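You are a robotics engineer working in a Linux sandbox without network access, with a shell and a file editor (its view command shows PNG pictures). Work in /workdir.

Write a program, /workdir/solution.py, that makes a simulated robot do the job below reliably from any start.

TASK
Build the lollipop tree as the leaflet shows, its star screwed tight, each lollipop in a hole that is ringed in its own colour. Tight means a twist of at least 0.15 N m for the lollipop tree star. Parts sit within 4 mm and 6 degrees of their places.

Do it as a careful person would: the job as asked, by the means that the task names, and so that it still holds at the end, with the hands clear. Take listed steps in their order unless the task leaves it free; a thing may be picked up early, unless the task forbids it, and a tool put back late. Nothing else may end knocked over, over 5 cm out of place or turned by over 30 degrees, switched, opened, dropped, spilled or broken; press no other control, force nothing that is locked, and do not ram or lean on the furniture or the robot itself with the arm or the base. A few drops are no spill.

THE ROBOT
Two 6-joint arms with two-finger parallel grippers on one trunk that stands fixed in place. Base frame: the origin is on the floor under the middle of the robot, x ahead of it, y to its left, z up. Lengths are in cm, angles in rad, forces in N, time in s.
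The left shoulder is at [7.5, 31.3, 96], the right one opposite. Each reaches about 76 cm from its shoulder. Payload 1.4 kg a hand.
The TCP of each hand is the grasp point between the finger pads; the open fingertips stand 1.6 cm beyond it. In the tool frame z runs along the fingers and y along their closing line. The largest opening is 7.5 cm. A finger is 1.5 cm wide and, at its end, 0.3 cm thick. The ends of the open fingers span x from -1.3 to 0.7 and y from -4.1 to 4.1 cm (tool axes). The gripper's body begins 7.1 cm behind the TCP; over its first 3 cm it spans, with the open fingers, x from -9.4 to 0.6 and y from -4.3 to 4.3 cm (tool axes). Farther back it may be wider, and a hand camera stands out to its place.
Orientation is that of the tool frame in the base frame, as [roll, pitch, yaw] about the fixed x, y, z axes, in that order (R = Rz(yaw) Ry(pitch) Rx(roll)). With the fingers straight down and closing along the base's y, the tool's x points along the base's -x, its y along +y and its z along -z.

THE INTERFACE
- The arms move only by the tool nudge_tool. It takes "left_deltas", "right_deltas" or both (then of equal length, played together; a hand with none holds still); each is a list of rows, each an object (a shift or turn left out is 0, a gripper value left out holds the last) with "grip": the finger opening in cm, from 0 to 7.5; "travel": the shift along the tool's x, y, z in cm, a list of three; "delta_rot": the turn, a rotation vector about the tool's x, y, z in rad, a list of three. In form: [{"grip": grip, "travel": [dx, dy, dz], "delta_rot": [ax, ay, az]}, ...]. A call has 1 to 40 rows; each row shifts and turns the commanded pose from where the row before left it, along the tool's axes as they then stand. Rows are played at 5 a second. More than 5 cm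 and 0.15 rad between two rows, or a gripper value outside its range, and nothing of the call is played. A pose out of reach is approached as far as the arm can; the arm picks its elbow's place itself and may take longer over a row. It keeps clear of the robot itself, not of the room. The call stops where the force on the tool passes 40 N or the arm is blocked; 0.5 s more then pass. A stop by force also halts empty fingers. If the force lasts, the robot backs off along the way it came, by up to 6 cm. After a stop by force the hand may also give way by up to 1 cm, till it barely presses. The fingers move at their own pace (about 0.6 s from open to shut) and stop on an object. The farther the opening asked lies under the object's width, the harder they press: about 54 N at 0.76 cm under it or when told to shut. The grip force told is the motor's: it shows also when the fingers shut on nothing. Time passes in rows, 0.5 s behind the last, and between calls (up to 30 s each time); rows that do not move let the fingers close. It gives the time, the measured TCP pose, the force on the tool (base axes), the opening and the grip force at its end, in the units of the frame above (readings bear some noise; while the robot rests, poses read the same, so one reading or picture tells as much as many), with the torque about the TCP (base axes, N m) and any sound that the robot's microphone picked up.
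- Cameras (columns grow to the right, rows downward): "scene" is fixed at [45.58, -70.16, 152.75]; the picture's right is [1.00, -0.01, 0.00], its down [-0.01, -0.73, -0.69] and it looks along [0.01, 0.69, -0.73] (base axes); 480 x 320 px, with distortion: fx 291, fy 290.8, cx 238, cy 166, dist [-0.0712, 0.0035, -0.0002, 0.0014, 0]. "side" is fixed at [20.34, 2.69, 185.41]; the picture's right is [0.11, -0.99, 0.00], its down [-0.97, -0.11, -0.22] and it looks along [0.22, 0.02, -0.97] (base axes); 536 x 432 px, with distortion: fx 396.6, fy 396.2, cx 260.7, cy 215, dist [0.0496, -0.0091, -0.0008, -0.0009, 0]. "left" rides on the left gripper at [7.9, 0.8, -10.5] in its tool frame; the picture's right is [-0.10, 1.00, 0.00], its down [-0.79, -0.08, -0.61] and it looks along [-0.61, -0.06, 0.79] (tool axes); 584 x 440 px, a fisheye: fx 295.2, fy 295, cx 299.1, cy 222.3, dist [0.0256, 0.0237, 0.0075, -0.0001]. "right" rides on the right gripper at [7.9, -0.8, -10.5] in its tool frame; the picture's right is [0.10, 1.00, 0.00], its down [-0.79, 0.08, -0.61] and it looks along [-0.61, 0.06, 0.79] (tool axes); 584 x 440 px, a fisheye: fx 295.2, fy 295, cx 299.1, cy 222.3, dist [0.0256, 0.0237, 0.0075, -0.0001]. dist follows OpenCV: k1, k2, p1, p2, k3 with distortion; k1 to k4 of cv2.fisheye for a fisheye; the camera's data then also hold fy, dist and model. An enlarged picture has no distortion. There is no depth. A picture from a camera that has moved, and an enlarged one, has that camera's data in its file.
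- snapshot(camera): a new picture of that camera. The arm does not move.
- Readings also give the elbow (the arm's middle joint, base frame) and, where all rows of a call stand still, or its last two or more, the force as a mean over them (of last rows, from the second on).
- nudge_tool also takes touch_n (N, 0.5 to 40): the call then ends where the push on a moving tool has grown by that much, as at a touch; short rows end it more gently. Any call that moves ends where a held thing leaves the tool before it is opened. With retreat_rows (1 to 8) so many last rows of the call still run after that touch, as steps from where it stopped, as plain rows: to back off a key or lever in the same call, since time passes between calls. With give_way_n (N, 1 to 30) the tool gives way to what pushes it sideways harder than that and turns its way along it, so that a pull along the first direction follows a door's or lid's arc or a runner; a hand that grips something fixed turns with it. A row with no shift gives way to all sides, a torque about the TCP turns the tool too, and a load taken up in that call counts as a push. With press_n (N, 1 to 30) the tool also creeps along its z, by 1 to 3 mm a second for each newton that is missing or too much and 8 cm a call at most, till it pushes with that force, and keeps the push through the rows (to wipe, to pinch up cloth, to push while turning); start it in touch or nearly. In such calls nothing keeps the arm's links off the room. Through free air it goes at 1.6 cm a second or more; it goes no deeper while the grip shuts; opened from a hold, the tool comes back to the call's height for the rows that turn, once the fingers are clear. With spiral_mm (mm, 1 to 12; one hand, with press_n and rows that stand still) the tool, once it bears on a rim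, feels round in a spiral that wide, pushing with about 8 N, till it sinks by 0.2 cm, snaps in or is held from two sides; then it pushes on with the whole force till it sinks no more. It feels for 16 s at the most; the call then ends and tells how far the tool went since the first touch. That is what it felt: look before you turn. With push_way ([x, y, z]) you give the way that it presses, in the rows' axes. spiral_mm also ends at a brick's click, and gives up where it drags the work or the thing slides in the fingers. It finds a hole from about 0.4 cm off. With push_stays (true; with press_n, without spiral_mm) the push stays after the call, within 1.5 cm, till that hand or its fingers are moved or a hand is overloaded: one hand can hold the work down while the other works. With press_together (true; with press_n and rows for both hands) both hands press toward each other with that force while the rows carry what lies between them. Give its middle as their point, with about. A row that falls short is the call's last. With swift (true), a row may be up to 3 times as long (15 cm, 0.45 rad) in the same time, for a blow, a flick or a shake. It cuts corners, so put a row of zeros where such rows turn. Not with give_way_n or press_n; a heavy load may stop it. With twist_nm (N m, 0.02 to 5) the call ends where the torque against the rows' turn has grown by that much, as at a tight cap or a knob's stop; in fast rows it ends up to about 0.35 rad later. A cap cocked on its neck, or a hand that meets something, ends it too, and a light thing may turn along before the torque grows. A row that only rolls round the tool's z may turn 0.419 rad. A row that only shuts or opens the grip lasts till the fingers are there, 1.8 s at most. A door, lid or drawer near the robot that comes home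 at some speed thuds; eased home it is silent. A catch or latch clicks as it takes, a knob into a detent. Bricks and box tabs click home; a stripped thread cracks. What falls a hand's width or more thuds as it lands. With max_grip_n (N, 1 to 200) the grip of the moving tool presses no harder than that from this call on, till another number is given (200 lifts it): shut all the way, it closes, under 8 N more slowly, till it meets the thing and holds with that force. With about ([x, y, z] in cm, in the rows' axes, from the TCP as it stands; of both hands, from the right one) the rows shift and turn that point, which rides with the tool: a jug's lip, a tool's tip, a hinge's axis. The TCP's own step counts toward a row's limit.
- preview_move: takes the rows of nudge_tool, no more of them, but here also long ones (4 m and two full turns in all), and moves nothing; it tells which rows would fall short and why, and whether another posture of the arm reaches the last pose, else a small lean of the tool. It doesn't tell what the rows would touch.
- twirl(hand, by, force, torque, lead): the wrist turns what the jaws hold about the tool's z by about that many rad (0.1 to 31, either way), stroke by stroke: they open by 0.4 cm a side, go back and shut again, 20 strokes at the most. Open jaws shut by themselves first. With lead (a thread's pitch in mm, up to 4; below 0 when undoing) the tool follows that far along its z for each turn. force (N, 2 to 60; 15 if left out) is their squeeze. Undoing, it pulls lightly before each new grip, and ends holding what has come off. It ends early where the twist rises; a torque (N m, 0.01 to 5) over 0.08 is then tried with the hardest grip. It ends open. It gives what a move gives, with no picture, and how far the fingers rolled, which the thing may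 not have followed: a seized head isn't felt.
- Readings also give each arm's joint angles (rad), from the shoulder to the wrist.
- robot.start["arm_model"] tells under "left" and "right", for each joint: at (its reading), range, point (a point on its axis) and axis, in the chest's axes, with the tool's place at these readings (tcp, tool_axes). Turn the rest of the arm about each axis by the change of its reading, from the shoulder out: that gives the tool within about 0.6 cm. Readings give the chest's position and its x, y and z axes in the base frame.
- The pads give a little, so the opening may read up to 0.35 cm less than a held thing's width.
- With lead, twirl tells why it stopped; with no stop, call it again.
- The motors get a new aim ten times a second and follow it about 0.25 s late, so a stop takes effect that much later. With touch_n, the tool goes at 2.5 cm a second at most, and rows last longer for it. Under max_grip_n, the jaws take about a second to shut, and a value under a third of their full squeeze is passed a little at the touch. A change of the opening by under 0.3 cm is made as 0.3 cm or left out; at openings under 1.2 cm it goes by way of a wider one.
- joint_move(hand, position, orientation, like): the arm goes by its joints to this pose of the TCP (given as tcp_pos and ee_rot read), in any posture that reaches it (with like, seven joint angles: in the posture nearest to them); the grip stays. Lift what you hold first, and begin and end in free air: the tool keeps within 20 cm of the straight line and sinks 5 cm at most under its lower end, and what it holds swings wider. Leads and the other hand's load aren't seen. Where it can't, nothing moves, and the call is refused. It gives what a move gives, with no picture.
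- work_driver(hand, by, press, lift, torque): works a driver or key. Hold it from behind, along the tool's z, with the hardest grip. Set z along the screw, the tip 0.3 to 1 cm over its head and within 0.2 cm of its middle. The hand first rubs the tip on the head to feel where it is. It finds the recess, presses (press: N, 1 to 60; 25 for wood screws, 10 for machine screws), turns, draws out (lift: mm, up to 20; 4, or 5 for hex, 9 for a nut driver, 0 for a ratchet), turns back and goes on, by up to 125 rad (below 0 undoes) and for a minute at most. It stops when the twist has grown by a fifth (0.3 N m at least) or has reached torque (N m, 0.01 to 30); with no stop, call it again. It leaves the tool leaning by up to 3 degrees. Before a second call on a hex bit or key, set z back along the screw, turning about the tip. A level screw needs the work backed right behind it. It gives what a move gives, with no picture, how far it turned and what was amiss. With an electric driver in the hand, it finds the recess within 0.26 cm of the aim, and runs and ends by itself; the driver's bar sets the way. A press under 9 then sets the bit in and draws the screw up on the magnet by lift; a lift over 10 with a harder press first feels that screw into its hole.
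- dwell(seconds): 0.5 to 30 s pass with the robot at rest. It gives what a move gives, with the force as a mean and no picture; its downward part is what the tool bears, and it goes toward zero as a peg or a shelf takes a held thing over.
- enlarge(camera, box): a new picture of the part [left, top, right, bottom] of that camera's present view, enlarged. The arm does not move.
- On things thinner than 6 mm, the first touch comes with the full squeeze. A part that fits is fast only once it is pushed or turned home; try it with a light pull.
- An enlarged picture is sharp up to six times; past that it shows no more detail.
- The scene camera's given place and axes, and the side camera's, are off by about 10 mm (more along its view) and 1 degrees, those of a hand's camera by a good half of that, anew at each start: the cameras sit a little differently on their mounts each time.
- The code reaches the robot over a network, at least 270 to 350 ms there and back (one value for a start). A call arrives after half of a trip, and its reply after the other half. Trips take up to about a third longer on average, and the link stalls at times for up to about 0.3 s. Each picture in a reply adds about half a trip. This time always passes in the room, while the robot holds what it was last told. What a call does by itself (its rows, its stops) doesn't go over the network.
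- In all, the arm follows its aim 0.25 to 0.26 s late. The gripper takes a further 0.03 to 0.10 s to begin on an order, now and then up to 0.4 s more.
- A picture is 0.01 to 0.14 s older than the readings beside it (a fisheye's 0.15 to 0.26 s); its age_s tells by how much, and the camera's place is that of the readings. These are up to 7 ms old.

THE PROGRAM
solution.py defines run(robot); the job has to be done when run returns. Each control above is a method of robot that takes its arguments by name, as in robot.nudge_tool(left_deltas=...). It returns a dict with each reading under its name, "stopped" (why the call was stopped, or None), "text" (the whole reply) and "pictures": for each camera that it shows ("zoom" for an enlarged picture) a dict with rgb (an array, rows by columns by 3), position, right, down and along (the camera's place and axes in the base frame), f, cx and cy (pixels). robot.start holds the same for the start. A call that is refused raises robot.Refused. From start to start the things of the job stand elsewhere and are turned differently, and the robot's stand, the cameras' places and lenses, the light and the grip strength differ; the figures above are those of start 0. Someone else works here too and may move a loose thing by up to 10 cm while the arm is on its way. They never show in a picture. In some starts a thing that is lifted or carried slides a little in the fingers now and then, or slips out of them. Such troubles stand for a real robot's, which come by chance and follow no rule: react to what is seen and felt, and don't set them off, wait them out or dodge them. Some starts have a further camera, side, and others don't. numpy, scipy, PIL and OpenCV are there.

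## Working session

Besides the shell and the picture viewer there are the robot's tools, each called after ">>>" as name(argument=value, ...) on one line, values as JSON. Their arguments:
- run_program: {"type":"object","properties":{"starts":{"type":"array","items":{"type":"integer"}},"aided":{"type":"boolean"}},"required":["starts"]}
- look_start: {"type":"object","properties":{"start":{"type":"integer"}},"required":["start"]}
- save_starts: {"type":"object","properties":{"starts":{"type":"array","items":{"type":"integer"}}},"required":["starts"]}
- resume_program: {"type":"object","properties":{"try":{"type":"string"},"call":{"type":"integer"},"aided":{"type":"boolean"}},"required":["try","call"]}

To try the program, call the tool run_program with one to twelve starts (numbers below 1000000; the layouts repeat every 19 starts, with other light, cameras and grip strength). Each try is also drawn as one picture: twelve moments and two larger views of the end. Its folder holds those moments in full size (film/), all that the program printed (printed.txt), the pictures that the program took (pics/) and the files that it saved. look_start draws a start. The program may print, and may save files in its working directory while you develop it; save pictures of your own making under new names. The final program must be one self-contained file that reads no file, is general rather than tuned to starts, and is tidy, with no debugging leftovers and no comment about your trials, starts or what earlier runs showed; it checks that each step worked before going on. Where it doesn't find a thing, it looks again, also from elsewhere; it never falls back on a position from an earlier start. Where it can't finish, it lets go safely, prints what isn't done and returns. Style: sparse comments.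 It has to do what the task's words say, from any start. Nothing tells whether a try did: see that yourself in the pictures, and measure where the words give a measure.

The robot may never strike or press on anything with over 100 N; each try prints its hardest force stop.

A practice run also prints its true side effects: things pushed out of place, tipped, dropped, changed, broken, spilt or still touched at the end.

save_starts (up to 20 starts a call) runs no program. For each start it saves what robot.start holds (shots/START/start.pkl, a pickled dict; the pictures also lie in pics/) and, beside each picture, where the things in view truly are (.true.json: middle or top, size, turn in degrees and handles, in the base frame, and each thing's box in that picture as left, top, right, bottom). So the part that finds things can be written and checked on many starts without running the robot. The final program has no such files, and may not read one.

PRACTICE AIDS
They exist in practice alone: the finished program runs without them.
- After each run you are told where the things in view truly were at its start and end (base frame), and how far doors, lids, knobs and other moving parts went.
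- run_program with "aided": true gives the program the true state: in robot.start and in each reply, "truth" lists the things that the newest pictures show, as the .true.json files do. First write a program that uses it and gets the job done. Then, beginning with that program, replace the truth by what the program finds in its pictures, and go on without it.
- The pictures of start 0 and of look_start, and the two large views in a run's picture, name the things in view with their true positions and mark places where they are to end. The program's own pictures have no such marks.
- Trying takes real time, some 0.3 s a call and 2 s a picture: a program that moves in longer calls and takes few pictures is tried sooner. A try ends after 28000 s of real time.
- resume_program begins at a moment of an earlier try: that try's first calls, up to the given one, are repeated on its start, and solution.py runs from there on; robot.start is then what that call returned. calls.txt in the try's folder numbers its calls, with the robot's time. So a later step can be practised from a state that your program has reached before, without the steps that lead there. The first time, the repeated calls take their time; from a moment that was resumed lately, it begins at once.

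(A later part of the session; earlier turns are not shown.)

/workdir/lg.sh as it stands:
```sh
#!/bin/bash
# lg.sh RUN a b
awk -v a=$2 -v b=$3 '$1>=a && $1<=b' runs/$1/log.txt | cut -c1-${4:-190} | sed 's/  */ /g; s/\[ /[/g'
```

```bash
cd /workdir; ./lg.sh 057_start2 213 360 170 | grep -v evidence | head -120; ls runs/057_start2 | head -30
```

```text
213 spot bead [0.03 0.16 0.05] [-0.04 -0.15 -0. ] q 0.87
213 left [0.03 0.16 0.05] [-0. -0. 1.] ([53.6, -2.9, 89.4], 0, -112.0) 321.8
213 FILLED bead [0. 0. 14.35] 321.8
213 pick star 7.16 right hub [43.85 -41.2 76.62] axis in tool [1. 0. -0.] 4.25 321.8
216 spot star [-0.1 0.18 0.01] [-0.56 0.73 0.01] q 0.94
218 spot star [-0.05 -0. -0.01] [0.04 -0.37 0.04] q 0.5
223 take right hub off [0.02 -0.06 0.05] [0.24 -0.05 -0.11]
224 width 2.55 2.65 32.0
226 hold star right [-0.7 0.08 0.8 ] [0.99 -0.01 -0.13] moved [0.07 0.08 -0.04] 7.34 q 0.89
226 setting 1004.02 1000.0 least 0.98
226 hand over star to left plate axis in tool [-0.98 0. -0.17] [43.29 13.51 82.54] 342.5
229 hold star right [-0.68 0.03 0.81] [0.99 -0.01 -0.13] moved [0.02 -0.05 0.01] 0.21 q 0.87
232 hold star left [-0.69 -0.09 1.06] [0.99 -0.03 -0.14] moved [-0.02 -0.12 0.24] 1.17 q 0.9
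234 spot star [0.01 0. -0.01] [-0.03 -0.03 -0.1 ] q 0.88
240 take left plate off [0.03 -0.1 0.02] [-0.15 -0.25 -0.01]
241 width 1.15 1.12 32.9
245 hold star left [3.54 0.02 1.47] [-0.98 0.01 -0.17] moved [0.03 0.02 0.12] 0.26 q 0.85
247 setting 0.73 0.36 least 0.98
250 to [0. 0. 0.9] tip [-0. -0.01 1.21] tilt [-0.06 0.06 0.01] F [-4.8 5.1 0.5]
260 tree [0.09 -0.27 0.06] [0.28 0.26 -0.14] q 0.94
260 tree [0.14 -0.24 0.1 ] [0.28 0.14 -0.03] q 0.93
260 watch [-0.07 0.22 -0.09] [1.45 0.39 -0.02] 0.94 [array([0. , -0.72, 0.7 ]), array([-0.15, -0.67, 0.73])]
260 tree [-0. -0.02 0.04] [-0.14 0.01 -0. ] q 0.92
261 to [0. 0. 0.35] tip [0.06 -0.14 0.69] tilt [-0.46 0.04 -0.05] F [-0.3 0.3 1.1]
262 to [0. 0. 0.35] tip [0.01 -0.02 0.36] tilt [-0.33 0.01 -0.05] F [-2.2 2.7 0.4]
263 to [0. 0. -0.75] tip [0.01 -0.11 -0.32] tilt [-0.68 -0.19 -0.03] F [2.1 -1.7 1.3]
264 to [0. 0. 0.35] tip [-0.05 0.11 -0.3 ] tilt [0.4 0.09 0.12] F [-0.1 1.1 -1.1]
265 to [0. 0. 0.35] tip [-0.08 0.11 -0.02] tilt [0.49 0.14 0.08] F [-3.8 7.4 -0.5]
266 to [0. 0. 0.35] tip [-0.02 -0.07 0.38] tilt [0.17 0. 0.05] F [-1.6 1.3 -1.8]
267 to [0. 0. -0.75] tip [-0.01 -0.07 -0.11] tilt [-0.21 -0.16 0.02] F [0.5 0.5 1.5]
268 to [0. 0. 0.9] tip [-0.06 0.01 0.59] tilt [0.58 0.11 -0.07] F [0.6 1. -0.8]
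278 tree [-0.04 -0. -0. ] [0.01 -0.1 0.06] q 0.0
278 tree [0.15 -0.29 0.1 ] [0.29 0.26 -0.07] q 0.9
278 watch [0. 0.02 0.06] [-0.03 0.04 0. ] 0.92 [array([-0.59, -0.37, 0.72]), array([-0.03, -0.71, 0.7 ])]
278 tree [0. -0.03 0.05] [-0.16 0.01 0.01] q 0.89
279 to [0. 0. 0.35] tip [-0.03 -0.05 0.76] tilt [0.12 -0.02 0.04] F [0.8 -1.3 0.6]
280 to [0. 0. 0.35] tip [-0.02 -0.05 0.61] tilt [-0.07 -0.1 0.03] F [-0.2 -0.3 0. ]
281 to [0. 0. 0.35] tip [-0.03 -0.03 0.54] tilt [-0.12 -0.11 0.03] F [0.1 -1.1 0.6]
282 to [0. 0. -0.75] tip [0.02 -0.08 -0.24] tilt [-0.65 -0.33 0.04] F [-2.3 1.4 0.7]
283 to [0. 0. 0.35] tip [-0.02 0.02 -0.1 ] tilt [0.19 -0.06 0.06] F [0.9 -1.4 -0.2]
284 to [0. 0. 0.35] tip [-0.03 0.06 -0.06] tilt [0.41 0.01 0.06] F [0.3 1. -1.4]
285 to [0. 0. 0.35] tip [-0.02 -0.03 0.17] tilt [0.39 0.02 -0.06] F [0.7 0.2 -2.4]
286 to [0. 0. -0.75] tip [-0.02 -0.04 -0.14] tilt [0.09 -0.02 0. ] F [-1.3 -0.1 1.4]
287 to [0. 0. 0.9] tip [-0.06 0.05 0.85] tilt [0.41 0.02 -0.02] F [3.4 -3.3 -0.7]
297 tree [0.38 0.42 -0.01] [-1.11 -0.68 1.28] q 0.5
297 tree [0.07 -0.23 0.09] [0.29 0.41 -0.07] q 0.9
297 watch [-0. -0.05 0.03] [-0.17 -0.5 -0. ] 0.93 [array([-0.38, -0.19, 0.91]), array([0.1 , -0.71, 0.7 ])]
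297 tree [0. -0.02 0.04] [-0.12 0.02 0.02] q 0.9
298 to [-0.19 -0.07 0.35] tip [-0.16 -0.04 0.79] tilt [0.33 0.06 0.09] F [-0.9 2.2 -2.1]
299 to [-0.19 -0.07 0.35] tip [-0.15 -0.06 0.75] tilt [0.16 0.01 0.09] F [2.6 -3.2 0.9]
300 to [-0.19 -0.07 0.35] tip [-0.15 -0.09 0.57] tilt [0.07 0.02 0.05] F [0.2 -0.8 1. ]
301 to [-0.19 -0.07 -0.75] tip [-0.09 -0.23 -0.16] tilt [-0.45 -0.13 0.05] F [-0.1 -1. 1.1]
302 to [-0.19 -0.07 0.35] tip [-0.15 -0.01 -0.17] tilt [0.46 0.12 0.04] F [0.2 -0.5 -2. ]
303 to [-0.19 -0.07 0.35] tip [-0.13 -0.06 0.15] tilt [0.48 0.08 0.02] F [5.6 -8.2 -2.4]
304 to [-0.19 -0.07 -0.75] tip [-0.11 -0.18 -0.09] tilt [-0.04 0.03 0.08] F [5. -5.9 0.1]
305 to [0. 0. 0.9] tip [-0.16 0. 0.65] tilt [0.56 0.17 -0.03] F [0. -0.3 -2. ]
315 tree [-0.46 -1.05 -0.02] [1.15 -0.29 0.22] q 0.05
315 tree [0.12 -0.23 0.14] [0.35 0.18 -0.16] q 0.85
315 watch [0.02 -0.02 0.01] [0.32 0.64 -0. ] 0.94 [array([-0.73, -0.16, 0.66]), array([-0.12, -0.63, 0.76])]
315 tree [0. -0.02 0.06] [-0.13 0.09 0.04] q 0.85
316 to [0.19 0.07 0.35] tip [-0.05 -0.14 0.71] tilt [-0.06 0.08 -0.32] F [-1.7 0.4 1.2]
317 to [0.19 0.07 0.35] tip [0.07 -0.15 0.62] tilt [-0.22 -0.02 -0.25] F [-0.2 -0.8 0.7]
318 to [0.19 0.07 0.35] tip [0.15 0.06 0.34] tilt [0.05 0.04 -0.12] F [-0.4 -1.5 0.9]
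319 to [0.19 0.07 -0.75] tip [0.23 -0.03 -0.26] tilt [-0.55 -0.19 -0.12] F [-1.3 1.7 0.3]
320 to [0.19 0.07 0.35] tip [0.26 0.07 -0.1 ] tilt [0.16 0.06 -0.11] F [-0.6 0.4 -0.6]
321 to [0.19 0.07 0.35] tip [0.25 0.09 -0.03] tilt [0.38 0.14 -0.06] F [-0.5 0.3 -0.9]
322 to [0.19 0.07 0.35] tip [0.22 0.2 0.01] tilt [0.64 0.23 -0.06] F [0.5 -0.4 -1.9]
323 to [0.19 0.07 -0.75] tip [0.27 0.03 0.09] tilt [-0.07 -0.01 -0.07] F [0.1 1.3 0.8]
324 to [0. 0. 0.9] tip [0.17 0.14 0.81] tilt [0.89 0.35 -0.11] F [0.8 -0.8 -1.5]
334 tree [-0.28 0.7 0.01] [-0.21 0.15 0.14] q 0.03
334 tree [0.16 -0.27 0.09] [0.31 0.17 -0.07] q 0.91
334 watch [-0. -0. -0.02] [-0.08 -0.34 -0. ] 0.94 [array([-0.7 , -0.27, 0.66]), array([-0.04, -0.65, 0.76])]
334 tree [0. -0.02 0.05] [-0.17 0.01 0.01] q 0.9
335 to [0.07 -0.19 0.35] tip [0.25 -0.08 0.87] tilt [0.06 -0.19 0.03] F [4.5 -6.9 -0.1]
336 to [0.07 -0.19 0.35] tip [0.22 -0.1 0.85] tilt [-0.03 -0.2 -0.03] F [-0.1 -0.8 0.6]
337 to [0.07 -0.19 0.35] tip [0.13 -0.18 0.54] tilt [0.19 -0.11 -0.12] F [0.4 0.7 1. ]
338 to [0.07 -0.19 -0.75] tip [0.21 -0.38 -0.21] tilt [-0.3 -0.26 -0.09] F [-1. 2.4 0.3]
339 to [0.07 -0.19 0.35] tip [0.09 -0.21 -0.14] tilt [0.61 0.04 -0.13] F [-0.9 1.5 -1.5]
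340 to [0.07 -0.19 0.35] tip [0.06 -0.19 0.02] tilt [0.8 0.1 -0.05] F [0.5 0.2 -1.2]
341 to [0.07 -0.19 0.35] tip [0.03 -0.17 0.25] tilt [0.72 0.21 0. ] F [-4.9 7.7 -0.7]
342 to [0.07 -0.19 -0.75] tip [0.06 -0.26 0.08] tilt [0.05 0.04 0.1 ] F [-1.3 0.2 1.5]
343 to [0. 0. 0.9] tip [-0.03 -0. 0.91] tilt [0.4 0.07 0.03] F [5.9 -6.5 -1.4]
353 tree [0.07 -0.24 0.07] [0.26 0.32 -0.05] q 0.91
353 tree [0.15 -0.24 0.13] [0.33 0.07 -0.09] q 0.9
353 watch [0.01 0.04 -0.01] [-0.02 -0.17 -0. ] 0.93 [array([0.06, -0.72, 0.69]), array([-0.1 , -0.64, 0.76])]
353 tree [0. -0.02 0.05] [-0.16 0.05 0.02] q 0.9
354 to [-0.07 0.19 0.35] tip [-0.08 0.16 0.5 ] tilt [0.46 0.11 -0.06] F [1.6 -2.1 0.1]
355 to [-0.07 0.19 -0.75] tip [-0.04 0.06 0.15] tilt [-0.21 -0.07 0.02] F [0.3 0.6 1.2]
356 to [-0.07 0.19 0.35] tip [-0.11 0.27 0.15] tilt [0.62 0.21 0.1 ] F [0.4 -0.8 -1.5]
357 to [-0.07 0.19 -0.75] tip [-0.04 0.06 0.08] tilt [-0.2 -0.02 0.09] F [-0.2 1. 1. ]
358 TROUBLE Trouble('the star does not go in') 
358 setting 0.57 0.36 least 0.98
at1168.pkl
at1199.pkl
at1279.pkl
at1325.pkl
at1355.pkl
at1382.pkl
at1429.pkl
at1515.pkl
at155.pkl
at1554.pkl
at1671.pkl
at1748.pkl
at1774.pkl
at1803.pkl
at1858.pkl
at188.pkl
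at1884.pkl
at213.pkl
at2375.pkl
at2511.pkl
at2594.pkl
at639.pkl
at677.pkl
at768.pkl
calls.txt
dbg
film
film.png
log.txt
pics
```

```bash
cd /workdir; for r in runs/049_start* runs/054_start* runs/056_start* runs/057_start*; do echo "== $r"; awk '/FILLED tier/{f=1} /FILLED star/{f=0} f && /-0.75\]/ {print} f && /FILLED bead/{print}' $r/log.txt | sed 's/  */ /g; s/\[ /[/g' | cut -c1-100 | tail -n 5; done; cat dev/p3.py
```

```text
== runs/049_start1
210 to [0. 0. -0.75] tip [0.09 0.12 -0.77] tilt [0.04 0.1 0.02] F [1.3 -1. 0.4]
215 FILLED bead [0. 0. 14.35] 348.4
235 to [0. 0. -0.75] tip [-0.11 0.11 -0.23] tilt [0.03 0.22 0.19] F [-0.4 0.3 1.8]
238 to [0. 0. -0.75] tip [-0.06 -0.11 -0.62] tilt [-0.35 0.08 0.16] F [1.2 -2.1 2.3]
== runs/049_start16
186 to [0. 0. -0.75] tip [0.09 -0.02 -0.65] tilt [0.34 0.15 -0.04] F [1.7 -0.4 0.6]
191 FILLED bead [0. 0. 14.35] 318.1
228 to [0. 0. -0.75] tip [-0.02 0.01 -0.6 ] tilt [0.13 -0.19 -0.05] F [-0.8 -0.1 1.6]
== runs/049_start6
172 to [0. 0. -0.75] tip [0.06 -0.01 -0.73] tilt [-0.17 -0.05 0.02] F [0.4 -0.1 0.8]
177 FILLED bead [0. 0. 14.35] 286.0
== runs/049_start9
190 to [0. 0. -0.75] tip [0. 0. -0.49] tilt [0.29 0.25 0.05] F [2.1 -1.4 0.7]
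195 FILLED bead [0. 0. 14.35] 315.3
214 to [0. 0. -0.75] tip [-0.14 -0.01 -0.47] tilt [0.07 0.24 0.07] F [1.5 -0.1 0.5]
== runs/054_start11
222 to [0. 0. -0.75] tip [-0.04 -0.01 -0.65] tilt [0.34 0.34 -0.01] F [0.8 -0.8 0.6]
227 FILLED bead [0. 0. 14.35] 374.9
246 to [0. 0. -0.75] tip [-0.15 0.07 -0.34] tilt [0.14 0.21 0.06] F [-0.1 -1.5 1.3]
250 to [0. 0. -0.75] tip [0.05 -0.03 -0.66] tilt [-0.08 -0.05 0.09] F [1.3 -1.5 2. ]
== runs/054_start16
209 to [0. 0. -0.75] tip [0.02 -0.05 -0.33] tilt [-0.11 -0.21 0.07] F [0.3 -0.1 1.3]
211 to [0. 0. -0.75] tip [0.14 -0.03 -0.6 ] tilt [0.07 -0.26 0.08] F [2. -1.8 1.4]
216 FILLED bead [0. 0. 14.35] 341.8
260 to [0. 0. -0.75] tip [0.18 0.02 -0.61] tilt [0.02 0.07 -0. ] F [-0.4 -1.4 1.3]
== runs/054_start2
197 to [0. 0. -0.75] tip [0.01 0.08 -0.91] tilt [0.1 0.45 -0.04] F [2.3 1.1 2.1]
202 FILLED bead [0. 0. 14.35] 319.5
242 to [0. 0. -0.75] tip [-0.1 -0.04 -0.63] tilt [0.5 0.54 0.04] F [-5.8 6.6 2.3]
== runs/054_start6
193 to [0. 0. -0.75] tip [0. -0. -0.45] tilt [0. -0.37 -0.04] F [0.7 -0.5 1.5]
198 FILLED bead [0. 0. 14.35] 311.6
238 to [0. 0. -0.75] tip [-0.09 0.03 -0.56] tilt [-0.05 0.05 -0.03] F [-0.1 0.1 1.6]
== runs/056_start0
230 to [0. 0. -0.75] tip [0.04 -0.13 -0.39] tilt [-0.41 0.03 0.11] F [-0.3 -0.4 1. ]
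235 FILLED bead [0. 0. 14.35] 376.6
369 to [0. 0. -0.75] tip [0.14 0.13 0.05] tilt [1.03 -0.85 -0.05] F [-1. -1. 2.1]
372 to [0. 0. -0.75] tip [0.13 0.08 0.04] tilt [0.78 -0.68 0.01] F [-1.6 -1.2 2.3]
== runs/056_start13
201 to [0. 0. -0.75] tip [-0.01 0.01 -0.55] tilt [0.06 0.11 -0.04] F [9.1 -4.6 2. ]
206 FILLED bead [0. 0. 14.35] 331.4
226 to [0. 0. -0.75] tip [-0.11 0.01 -0.4 ] tilt [-0.04 0.13 0.11] F [0.7 -0.2 1.1]
== runs/056_start15
248 to [-0.12 -0.16 -0.75] tip [0.08 -0.68 -0.08] tilt [-0.79 -0.53 0.1 ] F [1.6 -0.7 2.3]
251 to [-0.12 -0.16 -0.75] tip [-0.01 -0.53 -0.12] tilt [-0.59 -0.26 -0.26] F [0.1 -0.2 3. ]
257 to [0.12 0.16 -0.75] tip [0.1 0.13 -0.53] tilt [-0.03 0.09 0.02] F [0.3 -1.5 1. ]
267 FILLED bead [0. 0. 14.35] 421.2
291 to [0. 0. -0.75] tip [-0.05 -0.01 -0.47] tilt [-0.07 0.26 0.05] F [3.7 -5.8 1.7]
== runs/056_start7
270 to [0. 0. -0.75] tip [-0.01 -0.05 -0.83] tilt [-0.33 0.14 0.02] F [1. 0.1 0. ]
275 FILLED bead [0. 0. 14.35] 422.1
295 to [0. 0. -0.75] tip [-0.01 -0.03 -0.46] tilt [0.06 0.22 0.12] F [0.5 -0.9 0.7]
== runs/057_start0
234 to [0. 0. -0.75] tip [0.21 -0.1 -0.34] tilt [-0.16 -0.22 -0.02] F [-7. 3.8 -2. ]
237 to [0. 0. -0.75] tip [0.05 -0.1 -0.44] tilt [-0.03 -0.1 -0.08] F [1.4 -1.2 0.5]
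242 FILLED bead [0. 0. 14.35] 379.5
285 to [0. 0. -0.75] tip [-0.11 0.01 -0.63] tilt [0.08 0.04 0.16] F [-2.5 -1.1 3.4]
== runs/057_start15
240 to [-0.18 0.09 -0.75] tip [-0.22 0.02 -0.33] tilt [-0.07 -0.13 0.02] F [0.9 -0.2 0.3]
245 to [-0.09 -0.18 -0.75] tip [-0.12 -0.29 -0.43] tilt [-0.18 -0.1 0.06] F [-0.8 1.7 0.8]
255 FILLED bead [0. 0. 14.35] 389.4
273 to [0. 0. -0.75] tip [-0.27 0.25 -0.35] tilt [0.54 0.5 0.17] F [6.4 -6.1 1.4]
277 to [0. 0. -0.75] tip [0. -0.05 -0.65] tilt [-0.07 0.06 0.23] F [2.5 -3.2 1.6]
== runs/057_start2
743 to [0. 0. -0.75] tip [0.04 -0.28 -0.04] tilt [-0.63 -0.45 0.14] F [2.6 1. 1.2]
749 to [-0.01 0.2 -0.75] tip [-0.01 -0.04 -0.11] tilt [-0.5 -0.22 -0.11] F [-2.1 -0.3 0.6]
752 to [-0.01 0.2 -0.75] tip [0.13 0.03 0.07] tilt [-0.32 -0.21 -0.06] F [0.5 -0.7 -0.3]
758 to [0.01 -0.2 -0.75] tip [0.19 -0.2 -0.15] tilt [-0.34 -0.54 0.28] F [-4.1 -0.9 0.8]
762 to [0.01 -0.2 -0.75] tip [0.03 -0.07 -0.49] tilt [0.07 -0.19 0.26] F [2.4 0. 1. ]
== runs/057_start7
194 to [0. 0. -0.75] tip [-0.09 0.04 -0.97] tilt [0.3 -0.1 -0.3] F [7.4 -4.2 2. ]
199 FILLED bead [0. 0. 14.35] 292.0
219 to [0. 0. -0.75] tip [-0.08 -0.03 -0.59] tilt [0.39 0.12 0.13] F [2.6 -2.4 1.1]


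# ---------------------------------------------------------------- arms

EMPTY = 0.1


class Arm:
    def __init__(self, robot, name):
        self.robot, self.name = robot, name
        start = robot.start
        model = start['arm_model'][name]
        self.shoulder = np.array([*model['point'][0][:2], model['point'][1][2]]) + start['chest position']
        self.side = np.sign(self.shoulder[1])
        self.rest = np.array([0.35 * self.side, -0.3, 1.8, 1.22, 0, 0])
        self.error, self.slack, self.motors = np.zeros(17), np.zeros(6), np.zeros(6)
        self.white = np.full(3, 190.0)
        self.load, self.hold, self.grasp, self.held_width = None, None, None, 0
        self.idle_twist = [0.1]
        self.read(start)
        self.aim = self.motors
        self.mount = inv(self.reading) @ camera_pose(start['pictures'][name])
        self.lens = View(self, start['pictures'][name])

    def read(self, reply):
        self.reading = pose(reply[self.name + '_tcp_pos'], Rotation.from_euler('xyz', reply[self.name + '_ee_rot']).as_matrix())
        told = np.delete(reply[self.name + '_joint angles'], 2) - [0, 0, 0, 0, PI / 2, 0]
        before, self.motors = self.motors, self.read_joints(self.reading, told * [-self.side, 1, 1, 1, self.side, -self.side])
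        self.slack = np.clip(self.slack + before - self.motors, -BACKLASH, BACKLASH)
        self.q = self.motors + self.slack
        self.width = reply[self.name + '_grip_width']
        self.force = np.array(reply[self.name + '_ft_force'])
        self.torque = np.array(reply[self.name + '_torque'])
        self.stopped = reply['stopped']
        if self.load:
            self.load.T = self.T @ inv(self.hold)

    def read_joints(self, T, q):
        """The joint angles near q that suit the finer reading of the tool's pose."""
        for _ in range(2):
            M = inv(pose(self.shoulder) @ links(q + 1e-5 * np.eye(7, 6, -1))[-1]) @ T
            miss = np.c_[at(M), 15 * rotvec(M)]
            J = (miss[0] - miss[1:]) / 1e-5
            q = q + np.linalg.solve(J @ J.T + 4 * np.eye(6), J @ miss[0])
        return q

    @property
    def root(self):
        return pose(self.shoulder) @ twist(np.r_[self.error[12:], 0])

    def links(self, q):
        return self.root @ np.array(links(q + self.error[:6]))

    def fk(self, q):
        return self.links(q)[-1]

    def ik(self, T):
        return solve(inv(self.root) @ T) - self.error[:6]

    @property
    def T(self):
        return self.fk(self.q)

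    @property
    def bias(self):
        """The shift from where the tool is to where it is told to be."""
        return pose(at(self.fk(self.aim)) - at(self.T))

    @property
    def eye(self):
        return self.mount @ twist(self.error[6:12])

    def gripper(self, width):
        return np.vstack([hand(width), [*carry(self.eye, [-1.3 * Z])[0], 2.2]])

    def body(self, q, width=None, load=None):
        """Spheres that fill the arm from the elbow on, and the room to spare between the hand and the arm itself."""
        upper, fore, wrist, yoke, tool = self.links(q)
        limb = np.concatenate([spheres(fore, beads((0, 0, 2), FORE, 5.5, 4.5, 6)), spheres(wrist, beads((0, 0, 0), (4, 0, 0), 4.5, 4, 2))], -2)
        gripper = spheres(tool, self.gripper(self.width if width is None else width))
        root = spheres(upper, beads((0, 0, -4), UPPER * Z, 7, 5, 6))
        apart = lambda a, b: (norm(a[..., None, :3] - b[..., None, :, :3]) - a[..., None, 3] - b[..., None, :, 3]).min((-1, -2))
        camera, bulk = gripper[..., -1:, :], spheres(tool, np.array([[0, 0, 0, 4], [-4.4, 0, -7, 5.5]]))
        ahead = ((at(yoke) - self.shoulder) * axis(turn(Z, q[..., 0]), 0)).sum(-1)
        spare = np.min([apart(limb, camera) - 0.6, apart(root, np.concatenate([camera, bulk], -2)) - 3.5, ahead - 10], 0)
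        parts = [limb, spheres(yoke, beads((-5, 0, 0), (-7.5, 0, 0), 4, 4, 2)), gripper]
        return np.concatenate(parts + ([] if load is None else [spheres(tool, load)]), -2), spare

    def rows(self, start, end, pace):
        """Joint angles and rows that lead the commanded pose straight through joint space."""
        fine = np.linspace(start, end, 25)
        T = links(fine)[-1]
        step = inv(T[:-1]) @ T[1:]
        cost = np.max([norm(at(step)) / 4.5, norm(rotvec(step)) / 0.135, np.abs(np.diff(fine, axis=0)).max(1) / 0.2], 0)
        cost = np.r_[0, np.cumsum(cost + 1e-9)] / pace
        share = np.interp(np.linspace(0, cost[-1], int(cost[-1]) + 2), cost, np.linspace(0, 1, 25))
        q = start + share[:, None] * (end - start)
        T = links(q)[-1]
        return [(a, {'travel': at(s).tolist(), 'delta_rot': rotvec(s).tolist()}) for a, s in zip(q[1:], inv(T[:-1]) @ T[1:])]

    def play(self, path, pace=1.0, width=None, preview=False, **options):
        """Follows a path of joint angles at a pace for each leg; False if the robot stopped on the way."""
        steps = [s for a, b, p in zip([self.aim, *path], path, np.broadcast_to(pace, len(path))) for s in self.rows(a, b, p)]
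        if steps and width is not None and not self.load:
            steps[0][1]['grip'] = float(width)
        for k in range(0, len(steps), 40):
            aims, rows = zip(*steps[k:k + 40])
            order = {self.name + '_deltas': list(rows)}
            if preview and 'every row is in reach' not in self.robot.preview_move(**order)['text']:
                LOG('   preview', self.robot.last['text'][:300], self.aim, aims[-1])  #D
                return False
            self.read(self.robot.nudge_tool(**order, **options))
            if np.abs(aims[-1] - self.motors).max() > 0.15:
                self.stopped = self.stopped or 'astray'
            self.aim = self.motors if self.stopped else aims[-1]
            LOG('   stop', self.name, self.stopped[:140], at(self.T), self.force, self.width) if self.stopped else 0  #D
            if self.load and self.width < 0.55 * self.held_width:
                self.held_width = self.width
                raise Lost(self.load)
            if self.stopped:
                return False
        return True

    def slide(self, T, speed=4.0, **options):
        """Leads the tool in straight lines to one pose or through several, at a speed in cm/s."""
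        path = []
        for start, end in itertools.pairwise([self.fk(self.aim), *np.reshape(T, (-1, 4, 4))]):
            way, swing = at(end) - at(start), rotvec(end @ inv(start))
            share = np.linspace(0, 1, int(max(norm(way), 15 * norm(swing)) / (0.2 * speed)) + 2)[1:, None]
            path += list(self.ik(pose(at(start) + share * way) @ turn(share * swing) @ pose(R=start[:3, :3])))
        possible = [q for q in path if leeway(q) > -0.02]
        LOG('   cut', len(possible), len(path)) if len(possible) < len(path) else 0  #D
        if len(path) - len(possible) > max(1, 1.5 / (0.2 * speed)):
            raise Trouble(f'the {self.name} arm cannot go straight on')
        return self.play(possible, **options)

    def retreat(self, way):
        """Shifts the hand as far along the way as the arm allows."""
        path = self.ik(pose(np.linspace(0, 1, int(norm(way)) + 2)[1:, None] * way) @ self.fk(self.aim))
        path = list(itertools.takewhile(lambda q: leeway(q) > -0.05, path))
        if path:
            self.play(path)

    def shift_to(self, point):
        self.retreat(point - at(self.fk(self.aim)))

    def back_off(self, distance):
        self.retreat(-distance * axis(self.T))

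    def settle(self, T, point, within, tries=6):
        """Corrects the aim till a point of the tool is near its place in pose T; gives the offset between aim and T."""
        for _ in range(tries):
            off = (carry(T, [point]) - carry(self.T, [point]))[0]
            if norm(off * [1, 1, 0.6]) < within:
                break
            self.slide(pose(0.6 * off * min(1, 0.6 / norm(off))) @ self.fk(self.aim))
        return pose(at(self.fk(self.aim)) - at(T))

    def grip(self, width, force=200):
        self.read(self.robot.nudge_tool(**{self.name + '_deltas': [{'grip': float(width)}]}, max_grip_n=force))
        return self.width

    def snapshot(self):
        return View(self, self.robot.snapshot(camera=self.name)['pictures'][self.name])

    def zoom(self, points, margin=1.0):
        """An enlarged picture that holds the points with a margin around them."""
        c = carry(inv(self.T @ self.eye), np.reshape(points, (-1, 3)))
        px = self.lens.pixel(c)
        size = np.array(self.lens.rgb.shape[1::-1])
        half = np.clip(np.ptp(px, axis=0).max() / 2 + margin * self.lens.f[0] / norm(c).min(), 45, size[1] / 2 - 1)
        middle = np.clip((px.min(0) + px.max(0)) / 2, half, size - half)
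        box = np.r_[middle - half, middle + half].astype(int).tolist()
        reply = self.robot.enlarge(camera=self.name, box=box)
        return View(self, reply['pictures']['zoom'])
```

```bash
cd /workdir; ./lg.sh 057_start2 578 700 170 | grep -v "evidence\|   tree\| tree " | tail -42; ls runs/057_start2/dbg | awk -F_ '$1>=625 && $1<=690' | grep jpg
```

```text
578 TROUBLE Trouble('the star does not go in') 
578 setting 0.59 0.36 least 0.98
581 to [0. 0. 0.9] tip [0.02 -0.04 1.66] tilt [-0.33 -0.24 0.05] F [-3.6 4.2 0.8]
591 watch [-0.02 0.08 -0.12] [-0.84 -0.16 -0.01] 0.93 [array([-0.73, -0.17, 0.66]), array([-0.17, -0.71, 0.68])]
592 to [0. 0. 0.35] tip [-0.04 -0.06 0.88] tilt [-0.18 -0.14 -0.15] F [-5.9 8.7 0.5]
593 to [0. 0. 0.35] tip [0.01 -0.11 0.79] tilt [-0.4 -0.24 -0.16] F [-0.9 0.5 0. ]
594 to [0. 0. 0.35] tip [-0.03 -0.01 0.48] tilt [-0.22 -0.12 -0.12] F [4.2 -5.9 -0.2]
595 to [0. 0. -0.75] tip [0.04 -0.11 -0.37] tilt [-0.54 -0.25 -0.08] F [-3.1 2.9 1.3]
596 to [0. 0. 0.35] tip [-0. 0.07 -0.42] tilt [0.33 0.02 -0.03] F [0.4 0.5 -0.5]
597 to [0. 0. 0.35] tip [0.11 0.1 -0.01] tilt [0.29 0.11 -0.07] F [0.1 0.1 -0.5]
598 to [0. 0. 0.35] tip [0.11 0.1 0.11] tilt [0.42 0.14 -0.08] F [0.4 -0.9 -1.3]
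599 to [0. 0. -0.75] tip [0.17 -0.1 0.04] tilt [-0.07 0.03 0.03] F [-0.1 1.3 -0.4]
600 to [0. 0. 0.9] tip [0.1 0. 0.88] tilt [0.52 0.22 -0.03] F [-3.7 6.8 -1.4]
610 watch [-0.01 0.03 0.04] [0.29 0.5 -0. ] 0.91 [array([-0.74, -0.23, 0.63]), array([-0.12, -0.72, 0.69])]
611 to [0. 0. 0.35] tip [0.15 -0.09 1.02] tilt [-0.13 -0.03 -0.05] F [0.6 -0.7 1.9]
612 to [0. 0. 0.35] tip [0.15 -0.04 0.85] tilt [-0.28 -0.13 -0.08] F [1.4 -0.6 0.8]
613 to [0. 0. 0.35] tip [0.08 -0. 0.63] tilt [-0.21 0. 0. ] F [0.5 -0.2 0.9]
614 to [0. 0. -0.75] tip [0.13 -0.07 -0.36] tilt [-0.77 -0.24 -0.02] F [-0.8 -0.2 1.1]
615 to [0. 0. 0.35] tip [0.05 0.25 -0.44] tilt [0.45 0.06 0.1 ] F [0. 0.1 -0.8]
616 to [0. 0. 0.35] tip [0.02 0.08 0.03] tilt [0.57 0.12 0.03] F [0.3 0.2 -1. ]
617 to [0. 0. 0.35] tip [-0. -0.01 0.17] tilt [0.44 0.08 0.09] F [-0.5 1.6 -2.9]
618 to [0. 0. -0.75] tip [-0.05 -0. -0.15] tilt [0.04 0.01 0.06] F [-0.7 1.5 0.8]
619 to [0. 0. 0.9] tip [-0.07 0.03 0.7 ] tilt [0.39 0.05 0.03] F [0.2 0.6 -1.9]
629 watch [0.05 0.08 -0.1 ] [0.37 0.89 -0.01] 0.94 [array([-0.74, 0.02, 0.68]), array([-0.16, -0.69, 0.71])]
630 to [0.19 0.07 0.35] tip [0.13 -0.05 0.91] tilt [-0.46 0.03 -0.13] F [2.1 -4.1 1. ]
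631 to [0.19 0.07 0.35] tip [0.1 0.06 0.67] tilt [-0.3 0.1 -0.09] F [-1.2 0.9 1.5]
632 to [0.19 0.07 0.35] tip [0.14 -0.02 0.57] tilt [-0.62 -0.03 -0.11] F [0.2 -0.7 1.3]
633 to [0.19 0.07 -0.75] tip [0.2 -0.09 -0.42] tilt [-0.53 -0.06 0. ] F [-1.7 0.1 0.5]
639 SOUND heard thud
639 FILLED star [0. 0. 14.35] 1005.9
643 spot star [0.51 0.08 -0.37] [-1.11 -0.09 47.29] q 0.28
643 TROUBLE Trouble('the star is out of reach') 
657 base [-0.02 -0.02 0.05] [0.01 -0.03 0.09] 23
667 GONE star [0. 0. 14.35]
677 FILLED trunk [0. 0. 0.] 1070.4
677 FILLED tier [0. 0. 10.75] 1070.4
677 FILLED bead [0. 0. 14.35] 1070.4
689 found star [38.25 -14.15 76.34] [0.48 0.86 -0.19]
689 pick star 9.22 left hub [38.25 -14.15 76.34] axis in tool [1. 0. -0.] 4.25 1083.6
694 spot star [0.17 0.03 0.14] [0.35 0.16 0.11] q 0.94
696 spot star [-0.01 0.02 0.07] [-0.24 -0.21 -0. ] q 0.95
700 take left hub off [0.07 -0.23 0.46] [0.41 0.2 -0.09]
0629_tree.jpg
0629_watch0.jpg
0629_watch1.jpg
0643_spot.jpg
```

```bash
cd /workdir; ./lg.sh 057_start2 1000 1170 200 | grep -v "evidence\|   tree\| tree \|  *to \[" | cut -c1-170 | tail -n 62; grep "SEEN red" runs/057_start2/log.txt | sed 's/  */ /g' | cut -c1-200
```

```text
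1000 base [0. 0. -0.02] [0.06 -0.07 -0.29] 25
1000 pick red lollipop 23.84 left stick [54.84 37.18 76.08] axis in tool [1. 0. -0.] 1.98 1605.8
1006 spot red lollipop [0. 0. -0.] [0. -0. -0.] q 0.0
1006 TROUBLE Lost('the red lollipop got lost') 
1018 found red lollipop [51.86 27.76 76.19] [-0.3 -0.94 0.15]
1018 found red lollipop [48.52 17.56 76.85] [0.78 -0.62 0.12]
1018 pick red lollipop 24.52 left stick [48.76 16.76 76.2 ] axis in tool [-1. 0. 0.] 1.98 1633.3
1021 spot red lollipop [0.01 0.04 -0.02] [-0.08 -0.08 0.06] q 0.84
1023 spot red lollipop [-0.01 0.05 0.09] [-0.76 -0.73 -0.16] q 0.85
1027 take left stick off [0.03 -0.07 0.06] [-0.04 -0.18 0.18]
1028 width 0.24 0.38 53.8
1030 setting 1000.02 1000.0 least 17.75
1030 hand over red lollipop to right ball axis in tool [-0.13 0.64 -0.75] [46.19 11.13 82.07] 1652.2
1037 hold red lollipop right [-6.62 -0.28 0.8 ] [-1. -0.06 -0.06] moved [-0.1 -0.28 -0.08] 4.87 q 0.4
1039 spot red lollipop [0.01 0. -0.02] [-2.12 2.05 -1.22] q 0.7
1046 take right ball off [0.05 -0.01 0.06] [0. -0.03 0.06]
1047 width 2.48 2.62 54.7
1051 hold red lollipop right [-0.32 -0.02 0.7 ] [-0.02 0.6 -0.8 ] moved [-0.07 -0.02 -0.13] 7.38 q 0.56
1053 setting 1000.02 0.64 least 17.75
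1053 hand over red lollipop to left stick axis in tool [1. 0. -0.] [43.12 11.42 89.19] 1689.1
1056 hold red lollipop right [-0.23 0.12 0.73] [-0.02 0.62 -0.78] moved [0.09 0.14 0.03] 1.87 q 0.48
1059 hold red lollipop left [0.01 0.1 0.89] [-0.01 0.61 -0.79] moved [0.23 -0.02 0.16] 0.69 q 0.6
1061 spot red lollipop [-0. 0.13 0.08] [2.2 -1.2 1.65] q 0.6
1067 take left stick off [0.03 0.05 0.01] [0.2 0.17 -0.39]
1068 width 0.24 0.38 53.8
1072 hold red lollipop left [5.83 0.07 0.7 ] [1. -0.01 -0.05] moved [-0.04 0.07 0.11] 3.29 q 0.86
1074 setting 1000.02 1000.0 least 17.75
1074 hand over red lollipop to right ball axis in tool [-0.13 0.64 -0.75] [43.17 5.75 81.89] 1720.3
1077 hold red lollipop left [5.88 0.08 0.76] [1. -0.01 -0.04] moved [0.05 0.01 0.06] 0.55 q 0.81
1080 hold red lollipop right [5.91 -0.01 0.79] [0.98 -0. -0.21] moved [0.03 -0.09 0.03] 9.75 q 0.88
1082 spot red lollipop [-0.05 -0.05 0.02] [-0.8 -7.15 -1.37] q 0.82
1086 take right ball off [-0.06 -0.08 -0.04] [-0.17 0.37 0.08]
1087 width 2.52 2.62 54.7
1091 hold red lollipop right [-0.04 -0.01 0.87] [-0.04 0.55 -0.83] moved [0.11 -0.01 -0.07] 8.66 q 0.69
1093 setting 1000.02 0.64 least 17.75
1093 hand over red lollipop to left stick axis in tool [1. 0. -0.] [46.3 15.67 89.65] 1746.0
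1096 hold red lollipop right [0.01 0.1 0.86] [-0.03 0.57 -0.82] moved [0.05 0.11 -0.01] 1.4 q 0.57
1099 hold red lollipop left [0.07 -0.02 1.22] [-0.03 0.58 -0.81] moved [0.07 -0.12 0.36] 0.85 q 0.6
1101 spot red lollipop [-0.02 0.05 -0. ] [2.65 -0.42 1.99] q 0.6
1108 take left stick off [-0.01 0.15 0.12] [0.07 0.14 -0.03]
1109 width 0.24 0.38 54.1
1113 hold red lollipop left [4.94 0.01 0.51] [1. -0.01 -0.05] moved [0.03 0.01 0.02] 3.42 q 0.91
1115 setting 1000.02 1000.0 least 17.75
1115 hand over red lollipop to right ball axis in tool [-0.13 0.64 -0.75] [44.48 11.85 83.83] 1778.8
1118 hold red lollipop left [4.98 0.1 0.49] [1. 0.01 -0.06] moved [0.04 0.09 -0.02] 0.89 q 0.91
1122 hold red lollipop right [5.13 0.03 0.56] [1. -0. -0.04] moved [0.15 -0.06 0.07] 0.96 q 0.4
1124 spot red lollipop [-0.02 -0.18 0.01] [-0.44 0.34 -0.27] q 0.4
1131 take right ball off [0.02 0.01 0.02] [-0.31 0.04 0.27]
1132 width 2.45 2.62 54.3
1136 hold red lollipop right [-0.17 -0.02 0.86] [-0.12 0.64 -0.76] moved [0.05 -0.02 -0.02] 0.86 q 0.57
1138 setting 12.05 0.64 least 17.75
1151 watch [0.05 0.1 -0.03] [0.92 -1.61 -0.03] 0.74 [array([0.03, 0.76, 0.64]), array([-0.51, 0.65, 0.57])]
1153 trace [-0.16 0.1 -1. ] tip [-0.07 0.04 -1. ] tilt [0.2 -0.58 0.37] F [-3.8 -0.4 -0.1]
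1154 trace [-0.15 0.23 -2.4 ] tip [0.04 -0.06 -1.44] tilt [-0.19 -0.91 0.38] F [5.4 0.6 3.8]
1155 trace [-0.03 0.05 -1.7 ] tip [0.03 -0.05 -1.41] tilt [0.14 -0.74 0.41] F [-5.4 -1.3 0.3]
1160 ball [-0.04 -0.09 5.8 ] from [-0.06 -0.11 5.77] q 0.83
1161 trace [-0.07 -0.08 -1.75] tip [0.01 0.05 -1.58] tilt [3.81 -1.08 0.19] F [-0.2 0.7 1.1]
1161 release 3 1.6 [998.47 2.41 2.13 -0.48] closing [0.29 0.68 0.67] ball [0.03 -0.46 5.81] axis [0.23 -3.95]
1168 ball [0.03 -0.58 5.8 ] from [0.04 -0.48 5.84] q 0.82
1168 LEAN red lollipop [0.03 -0.58 5.8 ] truth ([62.3, -3.3, 80.0], 5, 80.0) 1872.5
1168 FILLED red [8.8 0. 0. ] 1872.5
1168 pick purple lollipop 2.96 left ball [55.94 26.67 82.33] axis in tool [-0.26 -0.64 -0.72] 4.22 1872.5
1874 SEEN red [8.8 0. 0. ] [-0.37 -0.65] [-0.4 -0.63] [-0.34 -0.67] truth ([62.1, -3.4, 80.0], 7, 78.0)
1874 SEEN red [-8.8 0. 0. ] [0.62 0.63] [0.6 0.59] [0.64 0.64] [0.6 0.63] [0.67 0.64] truth ([44.4, -3.3, 80.0], 8, 166.0)
2365 SEEN red [8.8 0. 0. ] [-0.66 -0.73] [-0.62 -0.79] [-0.7 -0.68] truth ([61.9, -3.4, 80.0], 8, 72.0)
2365 SEEN red [-8.8 0. 0. ] [0.64 0.04] [0.56 0.07] [0.62 0.06] [ 0.67 -0. ] [0.65 0.03] truth ([44.4, -3.0, 80.0], 5, 166.0)
2503 SEEN red [8.8 0. 0. ] [-0.67 -0.68] [-0.61 -0.68] [-0.7 -0.69] [-0.67 -0.67] truth ([61.9, -3.4, 80.0], 8, 70.0)
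2503 SEEN red [-8.8 0. 0. ] [0.62 0.04] [0.57 0.04] [0.61 0.06] [ 0.66 -0. ] [0.64 0.04] truth ([44.4, -3.0, 80.0], 5, 166.0)
2586 SEEN red [8.8 0. 0. ] [-0.7 -0.67] [-0.7 -0.75] [-0.7 -0.6] [-0.69 -0.67] truth ([61.9, -3.4, 80.0], 8, 70.0)
2586 SEEN red [-8.8 0. 0. ] [0.62 0.03] [ 0.57 -0.04] [0.63 0.06] [0.61 0.07] [0.66 0.01] truth ([44.4, -3.0, 80.0], 5, 166.0)
```

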